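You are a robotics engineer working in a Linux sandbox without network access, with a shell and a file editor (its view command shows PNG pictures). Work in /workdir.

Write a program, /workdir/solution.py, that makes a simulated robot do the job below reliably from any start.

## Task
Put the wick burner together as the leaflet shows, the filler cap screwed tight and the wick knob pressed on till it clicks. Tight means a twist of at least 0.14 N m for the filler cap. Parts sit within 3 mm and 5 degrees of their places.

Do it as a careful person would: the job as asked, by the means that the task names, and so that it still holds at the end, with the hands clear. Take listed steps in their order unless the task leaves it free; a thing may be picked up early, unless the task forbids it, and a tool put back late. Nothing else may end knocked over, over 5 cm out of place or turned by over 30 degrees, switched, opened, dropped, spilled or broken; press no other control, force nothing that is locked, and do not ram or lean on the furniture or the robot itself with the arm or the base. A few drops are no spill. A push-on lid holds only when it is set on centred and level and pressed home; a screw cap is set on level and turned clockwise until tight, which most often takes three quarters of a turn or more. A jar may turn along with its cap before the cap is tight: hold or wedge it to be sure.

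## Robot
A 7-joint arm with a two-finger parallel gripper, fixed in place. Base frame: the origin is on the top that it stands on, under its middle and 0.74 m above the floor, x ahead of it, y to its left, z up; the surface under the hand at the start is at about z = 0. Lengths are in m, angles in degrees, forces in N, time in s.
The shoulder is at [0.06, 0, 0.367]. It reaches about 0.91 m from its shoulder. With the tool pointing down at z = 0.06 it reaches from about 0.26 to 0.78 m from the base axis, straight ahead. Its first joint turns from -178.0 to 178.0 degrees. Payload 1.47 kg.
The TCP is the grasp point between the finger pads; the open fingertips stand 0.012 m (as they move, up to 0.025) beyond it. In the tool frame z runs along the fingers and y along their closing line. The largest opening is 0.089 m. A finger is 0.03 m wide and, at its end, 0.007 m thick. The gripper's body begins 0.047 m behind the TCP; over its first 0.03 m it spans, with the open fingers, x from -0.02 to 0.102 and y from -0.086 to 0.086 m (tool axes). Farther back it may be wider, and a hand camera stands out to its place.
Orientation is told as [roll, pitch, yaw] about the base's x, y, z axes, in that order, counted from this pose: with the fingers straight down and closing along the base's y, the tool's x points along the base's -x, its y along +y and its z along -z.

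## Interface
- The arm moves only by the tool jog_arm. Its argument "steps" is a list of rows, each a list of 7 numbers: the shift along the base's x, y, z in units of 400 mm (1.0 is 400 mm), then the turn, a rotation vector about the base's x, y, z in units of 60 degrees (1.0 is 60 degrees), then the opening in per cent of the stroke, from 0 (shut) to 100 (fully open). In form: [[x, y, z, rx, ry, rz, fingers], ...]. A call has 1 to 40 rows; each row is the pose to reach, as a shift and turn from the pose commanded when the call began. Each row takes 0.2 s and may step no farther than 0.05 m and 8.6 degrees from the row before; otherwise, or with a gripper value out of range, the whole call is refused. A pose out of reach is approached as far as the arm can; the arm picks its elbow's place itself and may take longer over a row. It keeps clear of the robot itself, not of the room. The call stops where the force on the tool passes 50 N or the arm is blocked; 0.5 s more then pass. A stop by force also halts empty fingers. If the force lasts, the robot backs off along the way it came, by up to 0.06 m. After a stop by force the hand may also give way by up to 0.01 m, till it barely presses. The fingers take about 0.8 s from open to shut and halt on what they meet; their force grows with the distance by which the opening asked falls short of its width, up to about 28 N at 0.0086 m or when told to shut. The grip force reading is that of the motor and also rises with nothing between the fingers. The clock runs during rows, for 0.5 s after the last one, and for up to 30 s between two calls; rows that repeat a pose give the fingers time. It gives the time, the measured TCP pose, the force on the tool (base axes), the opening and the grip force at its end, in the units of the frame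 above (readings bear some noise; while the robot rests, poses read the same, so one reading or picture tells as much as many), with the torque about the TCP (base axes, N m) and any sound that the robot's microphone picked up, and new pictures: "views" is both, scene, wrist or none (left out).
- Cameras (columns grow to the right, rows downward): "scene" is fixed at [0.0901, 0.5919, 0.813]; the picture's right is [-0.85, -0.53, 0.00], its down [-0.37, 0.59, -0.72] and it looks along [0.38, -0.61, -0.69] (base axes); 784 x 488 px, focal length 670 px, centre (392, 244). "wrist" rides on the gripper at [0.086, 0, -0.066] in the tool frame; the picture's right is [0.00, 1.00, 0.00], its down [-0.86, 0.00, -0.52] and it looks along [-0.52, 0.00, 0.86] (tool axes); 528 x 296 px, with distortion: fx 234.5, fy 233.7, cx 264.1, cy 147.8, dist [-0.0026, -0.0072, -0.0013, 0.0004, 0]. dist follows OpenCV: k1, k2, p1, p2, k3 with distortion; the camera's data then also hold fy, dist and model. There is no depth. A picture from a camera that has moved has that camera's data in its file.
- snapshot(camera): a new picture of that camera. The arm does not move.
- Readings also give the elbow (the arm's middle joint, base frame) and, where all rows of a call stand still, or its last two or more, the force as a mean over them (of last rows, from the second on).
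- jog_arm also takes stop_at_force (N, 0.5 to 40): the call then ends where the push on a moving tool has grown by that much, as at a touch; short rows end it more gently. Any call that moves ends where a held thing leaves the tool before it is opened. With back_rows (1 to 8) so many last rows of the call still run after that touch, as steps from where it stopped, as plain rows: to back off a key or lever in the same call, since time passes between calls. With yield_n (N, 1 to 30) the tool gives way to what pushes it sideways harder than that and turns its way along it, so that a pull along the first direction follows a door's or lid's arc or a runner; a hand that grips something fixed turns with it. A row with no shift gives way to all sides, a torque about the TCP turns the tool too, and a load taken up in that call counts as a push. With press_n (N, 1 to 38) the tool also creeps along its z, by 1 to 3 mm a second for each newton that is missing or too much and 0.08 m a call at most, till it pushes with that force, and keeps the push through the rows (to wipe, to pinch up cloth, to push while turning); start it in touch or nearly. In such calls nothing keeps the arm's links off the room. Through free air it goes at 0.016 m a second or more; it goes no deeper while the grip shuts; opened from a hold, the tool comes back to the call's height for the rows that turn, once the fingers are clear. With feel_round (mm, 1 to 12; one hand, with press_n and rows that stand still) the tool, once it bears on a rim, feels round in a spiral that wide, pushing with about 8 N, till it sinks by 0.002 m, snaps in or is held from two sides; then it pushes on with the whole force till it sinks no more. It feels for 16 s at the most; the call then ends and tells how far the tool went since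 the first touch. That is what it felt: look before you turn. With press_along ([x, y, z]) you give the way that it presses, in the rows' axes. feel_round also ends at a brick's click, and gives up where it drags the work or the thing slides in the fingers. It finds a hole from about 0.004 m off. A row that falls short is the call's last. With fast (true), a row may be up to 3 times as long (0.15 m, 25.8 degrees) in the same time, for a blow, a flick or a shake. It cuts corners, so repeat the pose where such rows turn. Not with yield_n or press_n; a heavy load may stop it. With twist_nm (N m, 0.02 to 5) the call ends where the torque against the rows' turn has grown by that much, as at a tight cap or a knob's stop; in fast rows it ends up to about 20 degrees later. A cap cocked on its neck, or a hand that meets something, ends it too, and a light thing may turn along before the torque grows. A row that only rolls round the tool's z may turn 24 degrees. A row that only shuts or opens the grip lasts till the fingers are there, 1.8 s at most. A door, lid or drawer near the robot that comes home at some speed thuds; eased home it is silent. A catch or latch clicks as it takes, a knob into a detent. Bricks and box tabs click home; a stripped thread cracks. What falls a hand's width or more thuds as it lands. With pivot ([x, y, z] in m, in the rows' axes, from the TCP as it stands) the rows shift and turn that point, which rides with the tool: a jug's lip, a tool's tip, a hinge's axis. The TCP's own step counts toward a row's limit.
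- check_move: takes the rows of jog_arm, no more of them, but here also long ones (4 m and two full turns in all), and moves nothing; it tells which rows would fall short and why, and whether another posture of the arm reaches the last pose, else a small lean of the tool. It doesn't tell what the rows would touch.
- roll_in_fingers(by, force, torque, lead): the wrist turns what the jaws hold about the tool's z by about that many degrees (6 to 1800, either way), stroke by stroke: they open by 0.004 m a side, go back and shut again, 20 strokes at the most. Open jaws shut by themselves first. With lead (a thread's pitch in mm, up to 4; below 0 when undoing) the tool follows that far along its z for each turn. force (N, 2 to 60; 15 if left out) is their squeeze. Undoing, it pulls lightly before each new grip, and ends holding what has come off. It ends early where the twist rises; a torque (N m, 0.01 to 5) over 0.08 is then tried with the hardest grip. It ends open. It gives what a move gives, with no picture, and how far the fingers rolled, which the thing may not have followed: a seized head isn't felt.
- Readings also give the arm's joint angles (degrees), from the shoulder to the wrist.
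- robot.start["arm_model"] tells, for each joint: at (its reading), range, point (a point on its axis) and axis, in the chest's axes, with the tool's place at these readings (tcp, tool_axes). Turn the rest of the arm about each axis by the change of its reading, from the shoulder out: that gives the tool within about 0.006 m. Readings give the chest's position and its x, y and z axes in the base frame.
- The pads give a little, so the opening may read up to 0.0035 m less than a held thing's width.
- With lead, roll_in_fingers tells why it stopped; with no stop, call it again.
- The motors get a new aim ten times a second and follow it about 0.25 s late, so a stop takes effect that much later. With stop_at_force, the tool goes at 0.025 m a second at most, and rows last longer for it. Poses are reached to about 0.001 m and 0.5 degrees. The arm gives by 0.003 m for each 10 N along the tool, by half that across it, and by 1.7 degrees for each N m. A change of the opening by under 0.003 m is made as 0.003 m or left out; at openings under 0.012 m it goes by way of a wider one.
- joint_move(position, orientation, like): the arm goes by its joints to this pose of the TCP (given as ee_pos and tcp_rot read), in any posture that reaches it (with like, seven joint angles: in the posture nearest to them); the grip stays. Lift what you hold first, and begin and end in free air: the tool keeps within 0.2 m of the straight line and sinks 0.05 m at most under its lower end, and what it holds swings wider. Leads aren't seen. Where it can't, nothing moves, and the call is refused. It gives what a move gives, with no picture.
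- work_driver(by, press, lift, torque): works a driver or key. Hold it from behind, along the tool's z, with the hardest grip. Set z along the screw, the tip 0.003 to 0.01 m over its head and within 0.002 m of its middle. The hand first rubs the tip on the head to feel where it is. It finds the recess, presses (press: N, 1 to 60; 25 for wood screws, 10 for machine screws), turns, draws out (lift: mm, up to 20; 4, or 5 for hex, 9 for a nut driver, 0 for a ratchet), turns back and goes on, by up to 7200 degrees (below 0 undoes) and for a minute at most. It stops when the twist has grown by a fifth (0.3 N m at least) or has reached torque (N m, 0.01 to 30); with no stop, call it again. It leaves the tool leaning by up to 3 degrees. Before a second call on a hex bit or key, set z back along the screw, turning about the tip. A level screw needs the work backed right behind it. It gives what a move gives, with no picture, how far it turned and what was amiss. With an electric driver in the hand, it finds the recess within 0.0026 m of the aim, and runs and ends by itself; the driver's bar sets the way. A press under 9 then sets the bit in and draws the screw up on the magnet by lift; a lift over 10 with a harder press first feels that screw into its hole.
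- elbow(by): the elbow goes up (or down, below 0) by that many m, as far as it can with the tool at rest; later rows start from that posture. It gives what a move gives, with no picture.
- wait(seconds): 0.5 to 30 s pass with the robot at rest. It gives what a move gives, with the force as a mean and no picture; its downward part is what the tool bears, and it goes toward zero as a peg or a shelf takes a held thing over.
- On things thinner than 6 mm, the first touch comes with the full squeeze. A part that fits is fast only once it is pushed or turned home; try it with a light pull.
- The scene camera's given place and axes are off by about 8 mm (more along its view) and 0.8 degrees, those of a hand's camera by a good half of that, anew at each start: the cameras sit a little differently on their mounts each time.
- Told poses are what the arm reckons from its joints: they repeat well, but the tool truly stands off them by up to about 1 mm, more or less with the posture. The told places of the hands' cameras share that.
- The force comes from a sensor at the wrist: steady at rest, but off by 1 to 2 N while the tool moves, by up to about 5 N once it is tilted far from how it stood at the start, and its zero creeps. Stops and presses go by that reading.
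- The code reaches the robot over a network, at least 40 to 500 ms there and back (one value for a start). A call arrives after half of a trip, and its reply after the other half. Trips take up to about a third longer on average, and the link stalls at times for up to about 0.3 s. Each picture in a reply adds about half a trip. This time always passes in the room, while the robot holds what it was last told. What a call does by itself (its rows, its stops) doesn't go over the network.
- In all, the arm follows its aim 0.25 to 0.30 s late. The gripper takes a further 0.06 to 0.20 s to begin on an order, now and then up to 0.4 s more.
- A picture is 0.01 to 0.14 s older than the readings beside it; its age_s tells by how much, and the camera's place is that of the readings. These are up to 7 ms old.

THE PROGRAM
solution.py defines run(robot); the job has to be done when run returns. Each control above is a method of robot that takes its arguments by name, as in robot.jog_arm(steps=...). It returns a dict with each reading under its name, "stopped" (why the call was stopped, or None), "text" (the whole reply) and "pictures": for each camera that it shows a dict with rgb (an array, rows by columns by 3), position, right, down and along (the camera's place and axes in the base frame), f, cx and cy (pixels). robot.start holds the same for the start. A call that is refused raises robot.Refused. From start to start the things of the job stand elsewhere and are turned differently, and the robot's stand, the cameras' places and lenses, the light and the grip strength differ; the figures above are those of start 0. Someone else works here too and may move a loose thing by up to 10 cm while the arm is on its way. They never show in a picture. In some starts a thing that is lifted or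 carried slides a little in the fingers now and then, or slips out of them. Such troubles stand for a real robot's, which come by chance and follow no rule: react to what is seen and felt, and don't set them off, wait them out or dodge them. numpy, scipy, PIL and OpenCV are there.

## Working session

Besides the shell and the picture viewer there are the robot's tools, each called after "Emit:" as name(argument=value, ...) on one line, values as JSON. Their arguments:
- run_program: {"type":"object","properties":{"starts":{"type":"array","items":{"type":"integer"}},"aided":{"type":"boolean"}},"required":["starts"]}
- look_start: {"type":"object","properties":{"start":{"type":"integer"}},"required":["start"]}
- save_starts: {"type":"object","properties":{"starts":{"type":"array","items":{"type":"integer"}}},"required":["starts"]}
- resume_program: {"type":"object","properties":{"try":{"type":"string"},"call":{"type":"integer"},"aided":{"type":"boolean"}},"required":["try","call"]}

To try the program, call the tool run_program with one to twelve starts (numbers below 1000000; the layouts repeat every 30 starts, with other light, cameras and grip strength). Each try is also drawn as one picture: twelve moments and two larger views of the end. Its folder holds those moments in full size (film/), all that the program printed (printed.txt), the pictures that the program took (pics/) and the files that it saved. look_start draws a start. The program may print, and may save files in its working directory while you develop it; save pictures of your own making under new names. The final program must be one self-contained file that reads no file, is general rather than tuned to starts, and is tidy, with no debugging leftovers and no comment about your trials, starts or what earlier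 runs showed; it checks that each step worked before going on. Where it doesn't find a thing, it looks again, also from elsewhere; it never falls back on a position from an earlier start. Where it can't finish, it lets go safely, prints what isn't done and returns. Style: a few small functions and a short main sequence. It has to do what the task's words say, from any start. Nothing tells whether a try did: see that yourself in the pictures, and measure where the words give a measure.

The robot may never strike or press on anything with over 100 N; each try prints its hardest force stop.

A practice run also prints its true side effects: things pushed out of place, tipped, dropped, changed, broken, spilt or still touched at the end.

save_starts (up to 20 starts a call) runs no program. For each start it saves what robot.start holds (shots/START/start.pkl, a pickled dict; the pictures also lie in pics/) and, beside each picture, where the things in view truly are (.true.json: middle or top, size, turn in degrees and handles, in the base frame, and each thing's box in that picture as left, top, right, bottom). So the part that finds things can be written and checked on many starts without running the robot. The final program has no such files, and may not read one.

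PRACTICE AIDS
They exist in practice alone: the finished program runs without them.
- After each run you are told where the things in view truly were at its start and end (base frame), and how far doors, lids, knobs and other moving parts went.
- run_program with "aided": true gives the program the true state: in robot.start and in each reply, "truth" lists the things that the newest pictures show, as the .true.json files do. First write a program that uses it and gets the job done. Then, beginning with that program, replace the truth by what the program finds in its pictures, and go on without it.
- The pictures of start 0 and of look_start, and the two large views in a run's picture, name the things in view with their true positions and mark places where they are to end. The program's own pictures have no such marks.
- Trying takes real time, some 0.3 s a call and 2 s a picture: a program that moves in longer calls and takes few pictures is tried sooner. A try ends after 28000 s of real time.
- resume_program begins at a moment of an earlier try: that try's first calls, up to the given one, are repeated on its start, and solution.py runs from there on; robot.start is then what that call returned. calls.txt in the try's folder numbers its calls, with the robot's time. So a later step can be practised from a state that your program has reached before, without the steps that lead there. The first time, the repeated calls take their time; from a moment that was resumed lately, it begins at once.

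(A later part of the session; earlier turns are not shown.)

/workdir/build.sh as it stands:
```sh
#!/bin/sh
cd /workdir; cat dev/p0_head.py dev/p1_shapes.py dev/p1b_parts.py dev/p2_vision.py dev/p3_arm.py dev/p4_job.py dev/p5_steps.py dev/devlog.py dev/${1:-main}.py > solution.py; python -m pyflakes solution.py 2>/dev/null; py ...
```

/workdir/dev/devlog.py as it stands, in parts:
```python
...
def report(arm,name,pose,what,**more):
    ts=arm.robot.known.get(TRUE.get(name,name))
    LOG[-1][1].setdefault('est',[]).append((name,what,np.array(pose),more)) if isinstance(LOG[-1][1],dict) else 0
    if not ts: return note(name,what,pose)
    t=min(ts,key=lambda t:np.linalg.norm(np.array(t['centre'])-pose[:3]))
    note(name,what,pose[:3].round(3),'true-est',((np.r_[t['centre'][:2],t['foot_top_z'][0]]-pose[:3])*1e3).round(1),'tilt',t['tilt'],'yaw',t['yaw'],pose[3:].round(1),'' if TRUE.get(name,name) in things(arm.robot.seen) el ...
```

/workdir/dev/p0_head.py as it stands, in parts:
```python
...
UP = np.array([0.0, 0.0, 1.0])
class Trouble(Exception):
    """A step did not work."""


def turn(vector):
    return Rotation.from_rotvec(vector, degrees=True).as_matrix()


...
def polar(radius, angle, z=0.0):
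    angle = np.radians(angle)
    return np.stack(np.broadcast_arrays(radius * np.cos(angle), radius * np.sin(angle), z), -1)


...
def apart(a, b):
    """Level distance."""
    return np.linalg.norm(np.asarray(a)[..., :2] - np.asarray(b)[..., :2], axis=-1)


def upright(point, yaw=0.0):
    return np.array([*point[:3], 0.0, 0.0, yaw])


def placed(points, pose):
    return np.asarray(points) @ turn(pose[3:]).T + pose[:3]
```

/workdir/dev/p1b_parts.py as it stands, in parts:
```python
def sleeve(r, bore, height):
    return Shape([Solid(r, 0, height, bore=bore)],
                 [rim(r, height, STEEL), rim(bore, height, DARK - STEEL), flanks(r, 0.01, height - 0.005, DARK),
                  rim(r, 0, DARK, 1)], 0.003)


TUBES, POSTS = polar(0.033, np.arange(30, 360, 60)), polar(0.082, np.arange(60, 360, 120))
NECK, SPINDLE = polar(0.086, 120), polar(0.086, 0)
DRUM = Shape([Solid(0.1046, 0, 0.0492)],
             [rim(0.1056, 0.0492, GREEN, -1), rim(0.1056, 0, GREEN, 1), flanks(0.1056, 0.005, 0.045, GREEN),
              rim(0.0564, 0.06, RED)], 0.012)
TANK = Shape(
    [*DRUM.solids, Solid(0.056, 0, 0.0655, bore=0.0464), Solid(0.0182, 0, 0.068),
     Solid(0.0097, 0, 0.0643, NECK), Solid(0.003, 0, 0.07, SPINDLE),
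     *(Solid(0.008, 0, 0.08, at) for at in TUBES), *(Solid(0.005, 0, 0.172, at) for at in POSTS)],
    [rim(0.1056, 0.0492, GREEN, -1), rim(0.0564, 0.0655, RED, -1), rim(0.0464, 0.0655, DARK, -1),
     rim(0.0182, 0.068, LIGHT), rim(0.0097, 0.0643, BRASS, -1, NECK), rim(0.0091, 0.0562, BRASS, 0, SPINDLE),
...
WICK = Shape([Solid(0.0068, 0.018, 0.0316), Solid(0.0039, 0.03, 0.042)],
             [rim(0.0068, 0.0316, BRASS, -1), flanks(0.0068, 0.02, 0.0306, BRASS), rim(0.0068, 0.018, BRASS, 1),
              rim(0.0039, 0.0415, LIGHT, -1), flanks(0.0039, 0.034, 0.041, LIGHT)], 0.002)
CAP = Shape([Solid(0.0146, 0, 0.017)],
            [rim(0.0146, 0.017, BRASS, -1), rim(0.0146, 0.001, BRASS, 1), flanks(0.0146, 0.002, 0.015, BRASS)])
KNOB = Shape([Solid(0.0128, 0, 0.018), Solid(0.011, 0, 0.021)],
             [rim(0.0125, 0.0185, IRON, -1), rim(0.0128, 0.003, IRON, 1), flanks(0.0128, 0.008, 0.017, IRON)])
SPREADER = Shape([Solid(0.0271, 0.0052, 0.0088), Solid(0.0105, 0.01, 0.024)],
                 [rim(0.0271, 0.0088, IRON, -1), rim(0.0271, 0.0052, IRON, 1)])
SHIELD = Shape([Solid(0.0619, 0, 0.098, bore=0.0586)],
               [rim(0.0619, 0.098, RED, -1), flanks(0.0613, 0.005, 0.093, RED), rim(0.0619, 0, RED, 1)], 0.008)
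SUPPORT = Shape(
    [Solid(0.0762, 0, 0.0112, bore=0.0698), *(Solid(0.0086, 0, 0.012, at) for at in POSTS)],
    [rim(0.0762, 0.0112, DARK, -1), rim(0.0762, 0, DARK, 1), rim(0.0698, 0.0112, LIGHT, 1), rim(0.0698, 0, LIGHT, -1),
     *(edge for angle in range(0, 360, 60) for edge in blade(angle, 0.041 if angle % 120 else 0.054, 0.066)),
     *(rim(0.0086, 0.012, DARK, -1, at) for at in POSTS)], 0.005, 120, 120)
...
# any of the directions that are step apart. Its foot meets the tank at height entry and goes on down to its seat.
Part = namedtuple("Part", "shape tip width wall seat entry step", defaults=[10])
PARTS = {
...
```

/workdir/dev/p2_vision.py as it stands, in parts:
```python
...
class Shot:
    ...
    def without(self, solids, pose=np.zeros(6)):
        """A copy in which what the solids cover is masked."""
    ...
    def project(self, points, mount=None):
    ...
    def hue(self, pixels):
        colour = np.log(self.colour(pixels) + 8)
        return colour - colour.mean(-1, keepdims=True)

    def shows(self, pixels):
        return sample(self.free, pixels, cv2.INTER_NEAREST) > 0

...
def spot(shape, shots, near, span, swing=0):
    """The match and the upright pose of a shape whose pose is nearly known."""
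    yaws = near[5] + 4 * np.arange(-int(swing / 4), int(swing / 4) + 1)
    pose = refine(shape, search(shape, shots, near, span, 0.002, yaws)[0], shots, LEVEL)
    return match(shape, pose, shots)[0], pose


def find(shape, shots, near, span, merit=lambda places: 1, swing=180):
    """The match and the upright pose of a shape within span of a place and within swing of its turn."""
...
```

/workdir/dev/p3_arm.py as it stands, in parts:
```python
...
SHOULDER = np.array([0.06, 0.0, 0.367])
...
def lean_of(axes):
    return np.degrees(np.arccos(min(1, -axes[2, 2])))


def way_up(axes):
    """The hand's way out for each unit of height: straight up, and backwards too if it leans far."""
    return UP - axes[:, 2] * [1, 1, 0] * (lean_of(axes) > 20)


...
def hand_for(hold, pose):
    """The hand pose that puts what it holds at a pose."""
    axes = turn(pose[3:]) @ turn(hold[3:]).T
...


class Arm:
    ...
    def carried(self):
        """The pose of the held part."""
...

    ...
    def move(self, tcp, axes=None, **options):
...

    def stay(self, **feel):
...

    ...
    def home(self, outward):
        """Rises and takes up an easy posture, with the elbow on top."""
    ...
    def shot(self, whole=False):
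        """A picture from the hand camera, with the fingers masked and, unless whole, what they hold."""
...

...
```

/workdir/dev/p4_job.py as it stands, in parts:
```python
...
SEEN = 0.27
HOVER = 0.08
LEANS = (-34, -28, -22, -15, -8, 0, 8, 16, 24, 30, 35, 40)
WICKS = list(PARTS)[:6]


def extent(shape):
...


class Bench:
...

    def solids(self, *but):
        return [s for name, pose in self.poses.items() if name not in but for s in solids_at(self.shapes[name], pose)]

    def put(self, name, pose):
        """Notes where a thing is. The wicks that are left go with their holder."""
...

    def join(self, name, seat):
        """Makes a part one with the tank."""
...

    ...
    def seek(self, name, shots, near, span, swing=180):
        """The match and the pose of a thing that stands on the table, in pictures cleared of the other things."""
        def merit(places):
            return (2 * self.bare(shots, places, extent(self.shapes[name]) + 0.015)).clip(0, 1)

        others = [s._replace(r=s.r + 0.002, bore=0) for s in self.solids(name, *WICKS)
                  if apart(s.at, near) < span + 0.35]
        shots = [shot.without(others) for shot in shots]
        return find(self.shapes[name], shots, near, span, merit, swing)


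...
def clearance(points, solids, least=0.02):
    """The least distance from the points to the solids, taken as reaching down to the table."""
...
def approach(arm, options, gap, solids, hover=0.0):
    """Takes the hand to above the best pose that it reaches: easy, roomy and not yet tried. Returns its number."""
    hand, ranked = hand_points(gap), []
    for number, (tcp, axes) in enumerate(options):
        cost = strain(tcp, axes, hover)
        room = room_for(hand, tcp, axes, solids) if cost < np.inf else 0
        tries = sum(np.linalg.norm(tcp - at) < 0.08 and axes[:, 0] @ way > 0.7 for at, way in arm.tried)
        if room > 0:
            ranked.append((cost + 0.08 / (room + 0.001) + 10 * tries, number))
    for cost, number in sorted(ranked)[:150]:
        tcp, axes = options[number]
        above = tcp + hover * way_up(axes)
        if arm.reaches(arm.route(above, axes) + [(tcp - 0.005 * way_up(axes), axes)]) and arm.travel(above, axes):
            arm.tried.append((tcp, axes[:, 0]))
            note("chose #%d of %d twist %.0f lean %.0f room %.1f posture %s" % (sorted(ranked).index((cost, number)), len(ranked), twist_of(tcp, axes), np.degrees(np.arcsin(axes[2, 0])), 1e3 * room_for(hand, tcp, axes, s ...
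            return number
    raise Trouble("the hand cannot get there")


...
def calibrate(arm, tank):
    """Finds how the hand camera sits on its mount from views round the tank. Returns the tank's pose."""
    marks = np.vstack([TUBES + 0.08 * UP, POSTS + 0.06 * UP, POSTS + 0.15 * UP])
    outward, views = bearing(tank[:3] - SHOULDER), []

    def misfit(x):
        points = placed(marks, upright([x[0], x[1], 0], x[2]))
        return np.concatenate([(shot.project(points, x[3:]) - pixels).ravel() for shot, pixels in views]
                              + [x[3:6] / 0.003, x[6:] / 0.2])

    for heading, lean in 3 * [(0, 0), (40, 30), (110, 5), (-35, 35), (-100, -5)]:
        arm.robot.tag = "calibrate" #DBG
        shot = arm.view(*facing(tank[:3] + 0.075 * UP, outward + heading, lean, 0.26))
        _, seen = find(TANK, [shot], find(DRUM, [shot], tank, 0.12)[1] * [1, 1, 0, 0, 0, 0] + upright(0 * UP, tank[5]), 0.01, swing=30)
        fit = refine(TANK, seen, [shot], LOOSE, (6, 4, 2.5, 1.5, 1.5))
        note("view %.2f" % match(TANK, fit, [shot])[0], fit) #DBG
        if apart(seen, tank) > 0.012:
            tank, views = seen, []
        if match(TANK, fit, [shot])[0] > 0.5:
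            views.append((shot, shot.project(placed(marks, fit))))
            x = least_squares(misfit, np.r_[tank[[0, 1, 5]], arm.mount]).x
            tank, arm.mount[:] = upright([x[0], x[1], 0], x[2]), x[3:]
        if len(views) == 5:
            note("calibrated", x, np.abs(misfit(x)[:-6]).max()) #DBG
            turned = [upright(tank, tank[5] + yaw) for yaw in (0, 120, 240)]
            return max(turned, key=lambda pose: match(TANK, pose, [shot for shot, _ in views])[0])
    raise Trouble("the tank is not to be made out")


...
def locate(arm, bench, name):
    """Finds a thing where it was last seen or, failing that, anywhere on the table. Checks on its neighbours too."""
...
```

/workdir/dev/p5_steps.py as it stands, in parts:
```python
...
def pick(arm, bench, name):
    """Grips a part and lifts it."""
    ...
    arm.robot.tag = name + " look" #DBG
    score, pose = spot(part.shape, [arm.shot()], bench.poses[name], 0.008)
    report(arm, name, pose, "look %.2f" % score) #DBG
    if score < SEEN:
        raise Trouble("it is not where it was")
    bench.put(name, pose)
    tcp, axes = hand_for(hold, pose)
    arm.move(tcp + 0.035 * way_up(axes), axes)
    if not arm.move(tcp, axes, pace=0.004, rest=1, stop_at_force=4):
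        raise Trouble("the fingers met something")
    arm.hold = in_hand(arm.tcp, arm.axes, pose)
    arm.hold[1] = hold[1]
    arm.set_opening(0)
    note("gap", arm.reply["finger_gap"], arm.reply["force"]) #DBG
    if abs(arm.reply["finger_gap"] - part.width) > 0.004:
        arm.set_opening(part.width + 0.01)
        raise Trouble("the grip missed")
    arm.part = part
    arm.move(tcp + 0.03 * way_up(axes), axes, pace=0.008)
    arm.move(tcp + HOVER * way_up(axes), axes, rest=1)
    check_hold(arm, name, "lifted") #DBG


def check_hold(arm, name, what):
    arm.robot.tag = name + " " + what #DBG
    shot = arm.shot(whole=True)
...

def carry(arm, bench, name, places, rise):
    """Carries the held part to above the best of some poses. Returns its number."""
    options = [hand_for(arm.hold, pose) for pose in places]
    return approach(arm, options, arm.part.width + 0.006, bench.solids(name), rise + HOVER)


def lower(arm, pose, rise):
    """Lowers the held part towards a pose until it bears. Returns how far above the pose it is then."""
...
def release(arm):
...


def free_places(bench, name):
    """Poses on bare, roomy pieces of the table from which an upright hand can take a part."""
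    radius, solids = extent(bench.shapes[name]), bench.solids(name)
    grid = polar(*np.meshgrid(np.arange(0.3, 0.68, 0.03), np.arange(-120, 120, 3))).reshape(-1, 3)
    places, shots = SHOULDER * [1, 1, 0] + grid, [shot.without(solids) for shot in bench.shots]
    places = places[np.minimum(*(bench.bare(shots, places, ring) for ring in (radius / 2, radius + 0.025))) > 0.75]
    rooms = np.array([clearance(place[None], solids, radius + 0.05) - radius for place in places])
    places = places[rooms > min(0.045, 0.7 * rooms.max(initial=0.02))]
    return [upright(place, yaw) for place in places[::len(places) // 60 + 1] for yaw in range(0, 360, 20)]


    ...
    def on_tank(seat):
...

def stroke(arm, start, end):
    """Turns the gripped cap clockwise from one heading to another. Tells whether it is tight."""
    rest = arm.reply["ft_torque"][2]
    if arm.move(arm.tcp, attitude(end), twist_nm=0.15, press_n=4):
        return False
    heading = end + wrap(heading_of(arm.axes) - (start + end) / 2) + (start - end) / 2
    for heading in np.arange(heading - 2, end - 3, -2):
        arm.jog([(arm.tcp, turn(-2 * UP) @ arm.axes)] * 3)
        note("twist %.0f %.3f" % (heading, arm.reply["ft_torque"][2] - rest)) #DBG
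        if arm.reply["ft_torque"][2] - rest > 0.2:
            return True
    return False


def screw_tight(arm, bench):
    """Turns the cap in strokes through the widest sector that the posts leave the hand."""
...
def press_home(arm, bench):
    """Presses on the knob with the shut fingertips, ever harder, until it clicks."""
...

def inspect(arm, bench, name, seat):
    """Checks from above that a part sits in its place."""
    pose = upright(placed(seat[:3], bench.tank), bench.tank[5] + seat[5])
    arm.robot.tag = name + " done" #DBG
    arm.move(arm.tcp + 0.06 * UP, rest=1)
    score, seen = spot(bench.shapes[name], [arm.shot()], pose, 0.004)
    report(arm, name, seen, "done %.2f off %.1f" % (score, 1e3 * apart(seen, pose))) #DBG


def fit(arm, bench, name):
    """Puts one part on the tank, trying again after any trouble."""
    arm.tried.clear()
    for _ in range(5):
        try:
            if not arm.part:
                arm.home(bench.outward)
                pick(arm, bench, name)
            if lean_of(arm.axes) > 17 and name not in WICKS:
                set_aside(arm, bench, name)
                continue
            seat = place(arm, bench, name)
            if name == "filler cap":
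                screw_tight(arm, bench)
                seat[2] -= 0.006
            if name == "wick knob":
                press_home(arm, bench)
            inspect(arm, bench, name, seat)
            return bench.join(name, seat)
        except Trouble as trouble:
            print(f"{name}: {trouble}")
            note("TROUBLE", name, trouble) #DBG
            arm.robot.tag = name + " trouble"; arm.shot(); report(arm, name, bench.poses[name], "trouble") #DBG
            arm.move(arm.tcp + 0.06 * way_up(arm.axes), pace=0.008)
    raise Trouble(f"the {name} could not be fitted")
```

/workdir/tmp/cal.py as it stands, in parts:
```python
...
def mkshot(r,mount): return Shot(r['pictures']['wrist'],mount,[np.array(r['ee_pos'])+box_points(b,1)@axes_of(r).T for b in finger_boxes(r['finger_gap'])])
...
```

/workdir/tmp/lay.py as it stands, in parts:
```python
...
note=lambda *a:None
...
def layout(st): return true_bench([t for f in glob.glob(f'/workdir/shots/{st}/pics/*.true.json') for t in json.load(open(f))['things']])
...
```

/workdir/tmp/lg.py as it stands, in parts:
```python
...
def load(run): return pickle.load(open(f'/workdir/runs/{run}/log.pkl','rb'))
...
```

```bash
cd /workdir && python - <<'EOF'
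p='dev/p0_head.py'; s=open(p).read()
s=s.replace('''    """A step did not work."""
''','''    """A step did not work."""


class Blocked(Trouble):
    """There is no way for the hand."""
''')
open(p,'w').write(s)

p='dev/p1b_parts.py'; s=open(p).read()
i=s.index('Part = namedtuple')
s=s[:i]+'''Part = namedtuple("Part", "name shape tip width wall seat entry step", defaults=[10])
PARTS = {part.name: part for part in [
    *(Part(f"wick {k + 1}", WICK, 0.020, 0.014, 0, at + 0.06 * UP, 0.08) for k, at in enumerate(TUBES)),
    Part("filler cap", CAP, 0.003, 0.030, 0, NECK + 0.059 * UP, 0.0643),
    Part("wick knob", KNOB, 0.004, 0.026, 0, SPINDLE + 0.059 * UP, 0.07),
    Part("narrow sleeve", sleeve(0.0241, 0.0208, 0.072), 0.052, 0.048, 0, 0.058 * UP, 0.094),
    Part("wide sleeve", sleeve(0.0446, 0.0413, 0.0776), 0.061, 0.006, 0.0416, 0.058 * UP, 0.094),
    Part("flame spreader", SPREADER, 0.015, 0.021, 0, 0.123 * UP, 0.13),
    Part("wind shield", SHIELD, 0.081, 0.005, 0.0593, 0.052 * UP, 0.0655),
    Part("pan support", SUPPORT, 0.004, 0.026, 0.0627, 0.16 * UP, 0.172, 120)]}
WICKS = list(PARTS)[:6]
'''
open(p,'w').write(s)

p='dev/p4_job.py'; s=open(p).read()
s=s.replace('''WICKS = list(PARTS)[:6]
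''','')
s=s.replace('raise Trouble("the hand cannot get there")','raise Blocked("the hand cannot get there")')
s=s.replace("        if room > 0:\n","        if room > 0.001:\n")
s=s.replace('''    def solids(self, *but):''','''    def on_tank(self, seat):
        return upright(placed(seat[:3], self.tank), self.tank[5] + seat[5])

    def solids(self, *but):''')
s=s.replace("return find(self.shapes[name], shots, near, span, merit, swing)","return find(self.shapes[name], shots, near * [1, 1, 0, 0, 0, 1], span, merit, swing)")
s=s.replace('''        _, seen = find(TANK, [shot], find(DRUM, [shot], tank, 0.12)[1] * [1, 1, 0, 0, 0, 0] + upright(0 * UP, tank[5]), 0.01, swing=30)
''','''        _, drum = find(DRUM, [shot], tank, 0.12)
        _, seen = find(TANK, [shot], upright(drum, tank[5]), 0.01, swing=30)
''')
open(p,'w').write(s)

p='dev/p5_steps.py'; s=open(p).read()
s=s.replace('''    if not arm.move(tcp, axes, pace=0.004, rest=1, stop_at_force=4):
        raise Trouble("the fingers met something")
    arm.hold = in_hand''','''    if not arm.move(tcp, axes, pace=0.004, rest=1, stop_at_force=4):
        raise Trouble("the fingers do not get round it")
    arm.hold = in_hand''')
s=s.replace('''    check_hold(arm, name, "lifted") #DBG


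def check_hold(arm, name, what):
    arm.robot.tag''','''    check_hold(arm, "lifted") #DBG


def neighbour(bench, name):
    """The loose part that stands nearest to a part."""
    others = [other for other in PARTS if other in bench.poses and other not in (name, *WICKS)] or [name]
    return min(others, key=lambda other: apart(bench.poses[other], bench.poses[name]) - extent(bench.shapes[other]))


def check_hold(arm, what):
    name = arm.part.name
    arm.robot.tag''')
s=s.replace('''def carry(arm, bench, name, places, rise):''','''def carry(arm, bench, places, rise):''')
s=s.replace("bench.solids(name), rise + HOVER)","bench.solids(arm.part.name), rise + HOVER)")
a=s.index('def free_places'); b=s.index('def stroke')
s=s[:a]+'''def free_places(bench, name, shun):
    """Poses for a part on bare, roomy pieces of the table, in easy reach and away from a place."""
    radius, solids = extent(bench.shapes[name]), bench.solids(name)
    grid = polar(*np.meshgrid(np.arange(0.3, 0.68, 0.03), np.arange(-120, 120, 3))).reshape(-1, 3)
    places, shots = SHOULDER * [1, 1, 0] + grid, [shot.without(solids) for shot in bench.shots]
    bare = np.minimum(*(bench.bare(shots, places, ring) for ring in (radius / 2, radius + 0.025)))
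    places = places[(bare > 0.75) & (apart(places, shun) > radius + 0.18)]
    rooms = np.array([clearance(place[None], solids, radius + 0.05) - radius for place in places])
    places = places[rooms > min(0.045, 0.7 * rooms.max(initial=0.02))]
    return [upright(place, yaw) for place in places[::len(places) // 60 + 1] for yaw in range(0, 360, 20)]


def set_aside(arm, bench, shun):
    """Stands the held part on the table away from a place, or a wick back in its hole."""
    name = arm.part.name
    places = [bench.poses[name]] if name in WICKS else free_places(bench, name, shun)
    pose = places[carry(arm, bench, places, 0)]
    note("aside at", pose) #DBG
    check_hold(arm, "aside")
    if lower(arm, pose, 0.02) > 0.005:
        raise Trouble("it met something on the way down")
    bench.put(name, pose)
    release(arm)


def place(arm, bench):
    """Sets the held part on its seat and lets go. Returns the seat in the tank's frame."""
    part, rise = arm.part, arm.part.entry - arm.part.seat[2]
    locate(arm, bench, "tank")
    seats = [upright(part.seat, yaw) for yaw in range(0, 360, part.step)]
    seat = seats[carry(arm, bench, [bench.on_tank(seat) for seat in seats], rise)]
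    score, tank = spot(bench.shapes["tank"], [check_hold(arm, "hover")], bench.tank, 0.004)
    report(arm, "tank", tank, "hover %.2f" % score) #DBG
    if score < SEEN:
        raise Trouble("the tank is not where it was")
    bench.put("tank", tank)
    pose = bench.on_tank(seat)
    tcp, axes = hand_for(arm.hold, pose)
    arm.move(tcp + (rise + 0.015) * UP, axes, pace=0.015, rest=1)
    score, tank = spot(bench.shapes["tank"], [check_hold(arm, "close")], bench.tank, 0.004) #DBG
    report(arm, "tank", tank, "close %.2f" % score) #DBG
    if 0.004 < lower(arm, pose, rise) < rise + 0.003:
        arm.stay(press_n=8, press_along=[0, 0, -1], feel_round=4)
        note("after feeling %.1f" % (1e3 * (arm.carried[2] - seat[2]))) #DBG
    check_hold(arm, "seated") #DBG
    if arm.carried[2] > seat[2] + 0.004:
        raise Trouble("it does not go down to its seat")
    bench.put(part.name, pose)
    release(arm)
    return seat


'''+s[b:]
a=s.index('def inspect')
s=s[:a]+'''def inspect(arm, bench, name, seat):
    """Checks from above that a part sits in its place."""
    pose = bench.on_tank(seat)
    arm.robot.tag = name + " done" #DBG
    arm.move(arm.tcp + 0.06 * UP, rest=1)
    score, seen = spot(bench.shapes[name], [arm.shot()], pose, 0.004)
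    report(arm, name, seen, "done %.2f off %.1f" % (score, 1e3 * apart(seen, pose))) #DBG


def fetch(arm, bench, name):
    """Gets a part into a nearly upright hand, moving what is in the way and gripping anew on a free place."""
    for _ in range(4):
        if not arm.part:
            arm.home(bench.outward)
            try:
                pick(arm, bench, name)
            except Blocked:
                pick(arm, bench, neighbour(bench, name))
        if arm.part.name == name and (lean_of(arm.axes) < 17 or name in WICKS):
            return
        set_aside(arm, bench, bench.poses[name])
    raise Trouble("there is no good grip")


def fit(arm, bench, name):
    """Puts one part on the tank, trying again after any trouble."""
    arm.tried.clear()
    for _ in range(6):
        try:
            fetch(arm, bench, name)
            seat = place(arm, bench)
            if name == "filler cap":
                screw_tight(arm, bench)
                seat[2] -= 0.006
            if name == "wick knob":
                press_home(arm, bench)
            inspect(arm, bench, name, seat)
            return bench.join(name, seat)
        except Trouble as trouble:
            print(f"{name}: {trouble}")
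            note("TROUBLE", name, trouble) #DBG
            arm.robot.tag = name + " trouble"; arm.shot(); report(arm, name, bench.poses[name], "trouble") #DBG
            arm.move(arm.tcp + 0.06 * way_up(arm.axes), pace=0.008)
    raise Trouble(f"the {name} could not be fitted")


'''
open(p,'w').write(s)
EOF
./build.sh; cat tmp/lg.py; cat > tmp/fp.py <<'EOF'
exec(open('/workdir/tmp/lay.py').read())
import time
ims=[]
for run in sys.argv[1:]:
    L=load(run); mount=[r for t,r in L if t=='mount'][0]
    b=layout(int(run.split('start')[1])%30); b.shots=[mkshot(r,mount) for t,r in L if t=='scan'][:5]
    rings = [shot.project(b.tank[:3] + polar(0.16, np.arange(0, 360, 3))[None]) for shot in b.shots]
    b.hue = np.median(np.vstack([shot.hue(ring)[shot.shows(ring)] for shot, ring in zip(b.shots, rings)]), 0)
    for w in WICKS: del b.poses[w]
    del b.poses['filler cap']
    im=np.full((500,450,3),255,np.uint8); px=lambda p:(int(225-p[1]*400),int(450-p[0]*400))
    for s in b.solids(): cv2.circle(im,px(s.at),int(s.r*400),(0,0,0),1)
    for n,c in (('wick knob',(0,160,0)),('wind shield',(0,0,255))):
        t0=time.time(); F=free_places(b,n,b.poses['wick knob']); print(run,n,len(F)//18,round(time.time()-t0,1))
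        for f in F: cv2.circle(im,px(f),3 if n=='wick knob' else 1,c,-1)
    ims.append(im)
cv2.imwrite('/workdir/tmp/a.png',np.hstack(ims))
EOF
python tmp/fp.py 023_start32 021_start17 021_start7 021_start15
```

```text
import pickle,sys,cv2,numpy as np
sys.path.insert(0,'/workdir/tmp')
from mont import mont
def load(run): return pickle.load(open(f'/workdir/runs/{run}/log.pkl','rb'))
def bgr(rep,cam='wrist',gam=1.0):
    im=rep['pictures'][cam]['rgb'][...,::-1]
    return (255*(im/255.)**gam).astype(np.uint8)
023_start32 wick knob 45 0.1
023_start32 wind shield 19 0.1
021_start17 wick knob 48 0.2
021_start17 wind shield 14 0.2
021_start7 wick knob 58 0.1
021_start7 wind shield 13 0.1
021_start15 wick knob 40 0.2
021_start15 wind shield 4 0.2
```

View /workdir/tmp/a.png

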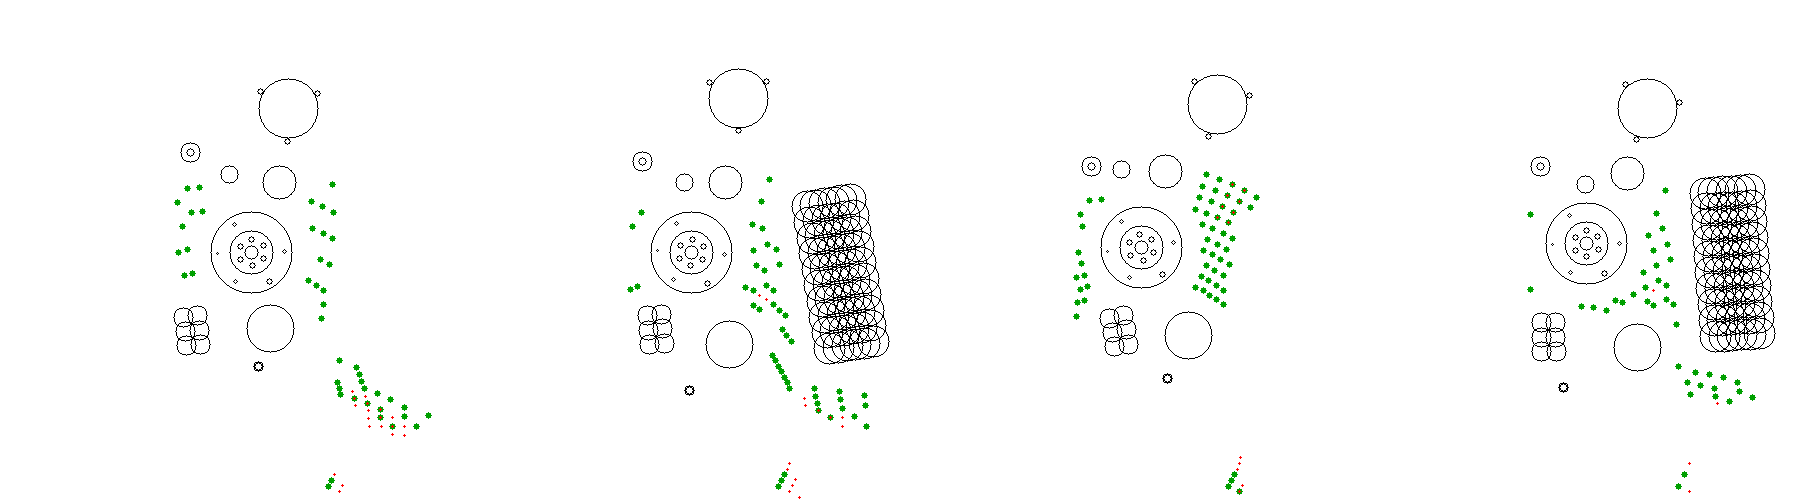

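```bash
cd /workdir && python - <<'EOF'
p='dev/p5_steps.py'; s=open(p).read()
s=s.replace("np.arange(-120, 120, 3))).reshape","bench.outward + np.arange(-80, 80, 2))).reshape")
s=s.replace('''    if lower(arm, pose, 0.02) > 0.005:
        raise Trouble("it met something on the way down")''','''    if abs(lower(arm, pose, 0.02)) > 0.006:
        raise Trouble("it does not stand on the table")''')
open(p,'w').write(s)
EOF
./build.sh; python tmp/fp.py 023_start32 021_start17 021_start7 021_start15
```

```text
023_start32 wick knob 41 0.1
023_start32 wind shield 19 0.1
021_start17 wick knob 43 0.3
021_start17 wind shield 8 0.2
021_start7 wick knob 39 0.1
021_start7 wind shield 11 0.1
021_start15 wick knob 57 0.2
021_start15 wind shield 3 0.2
```

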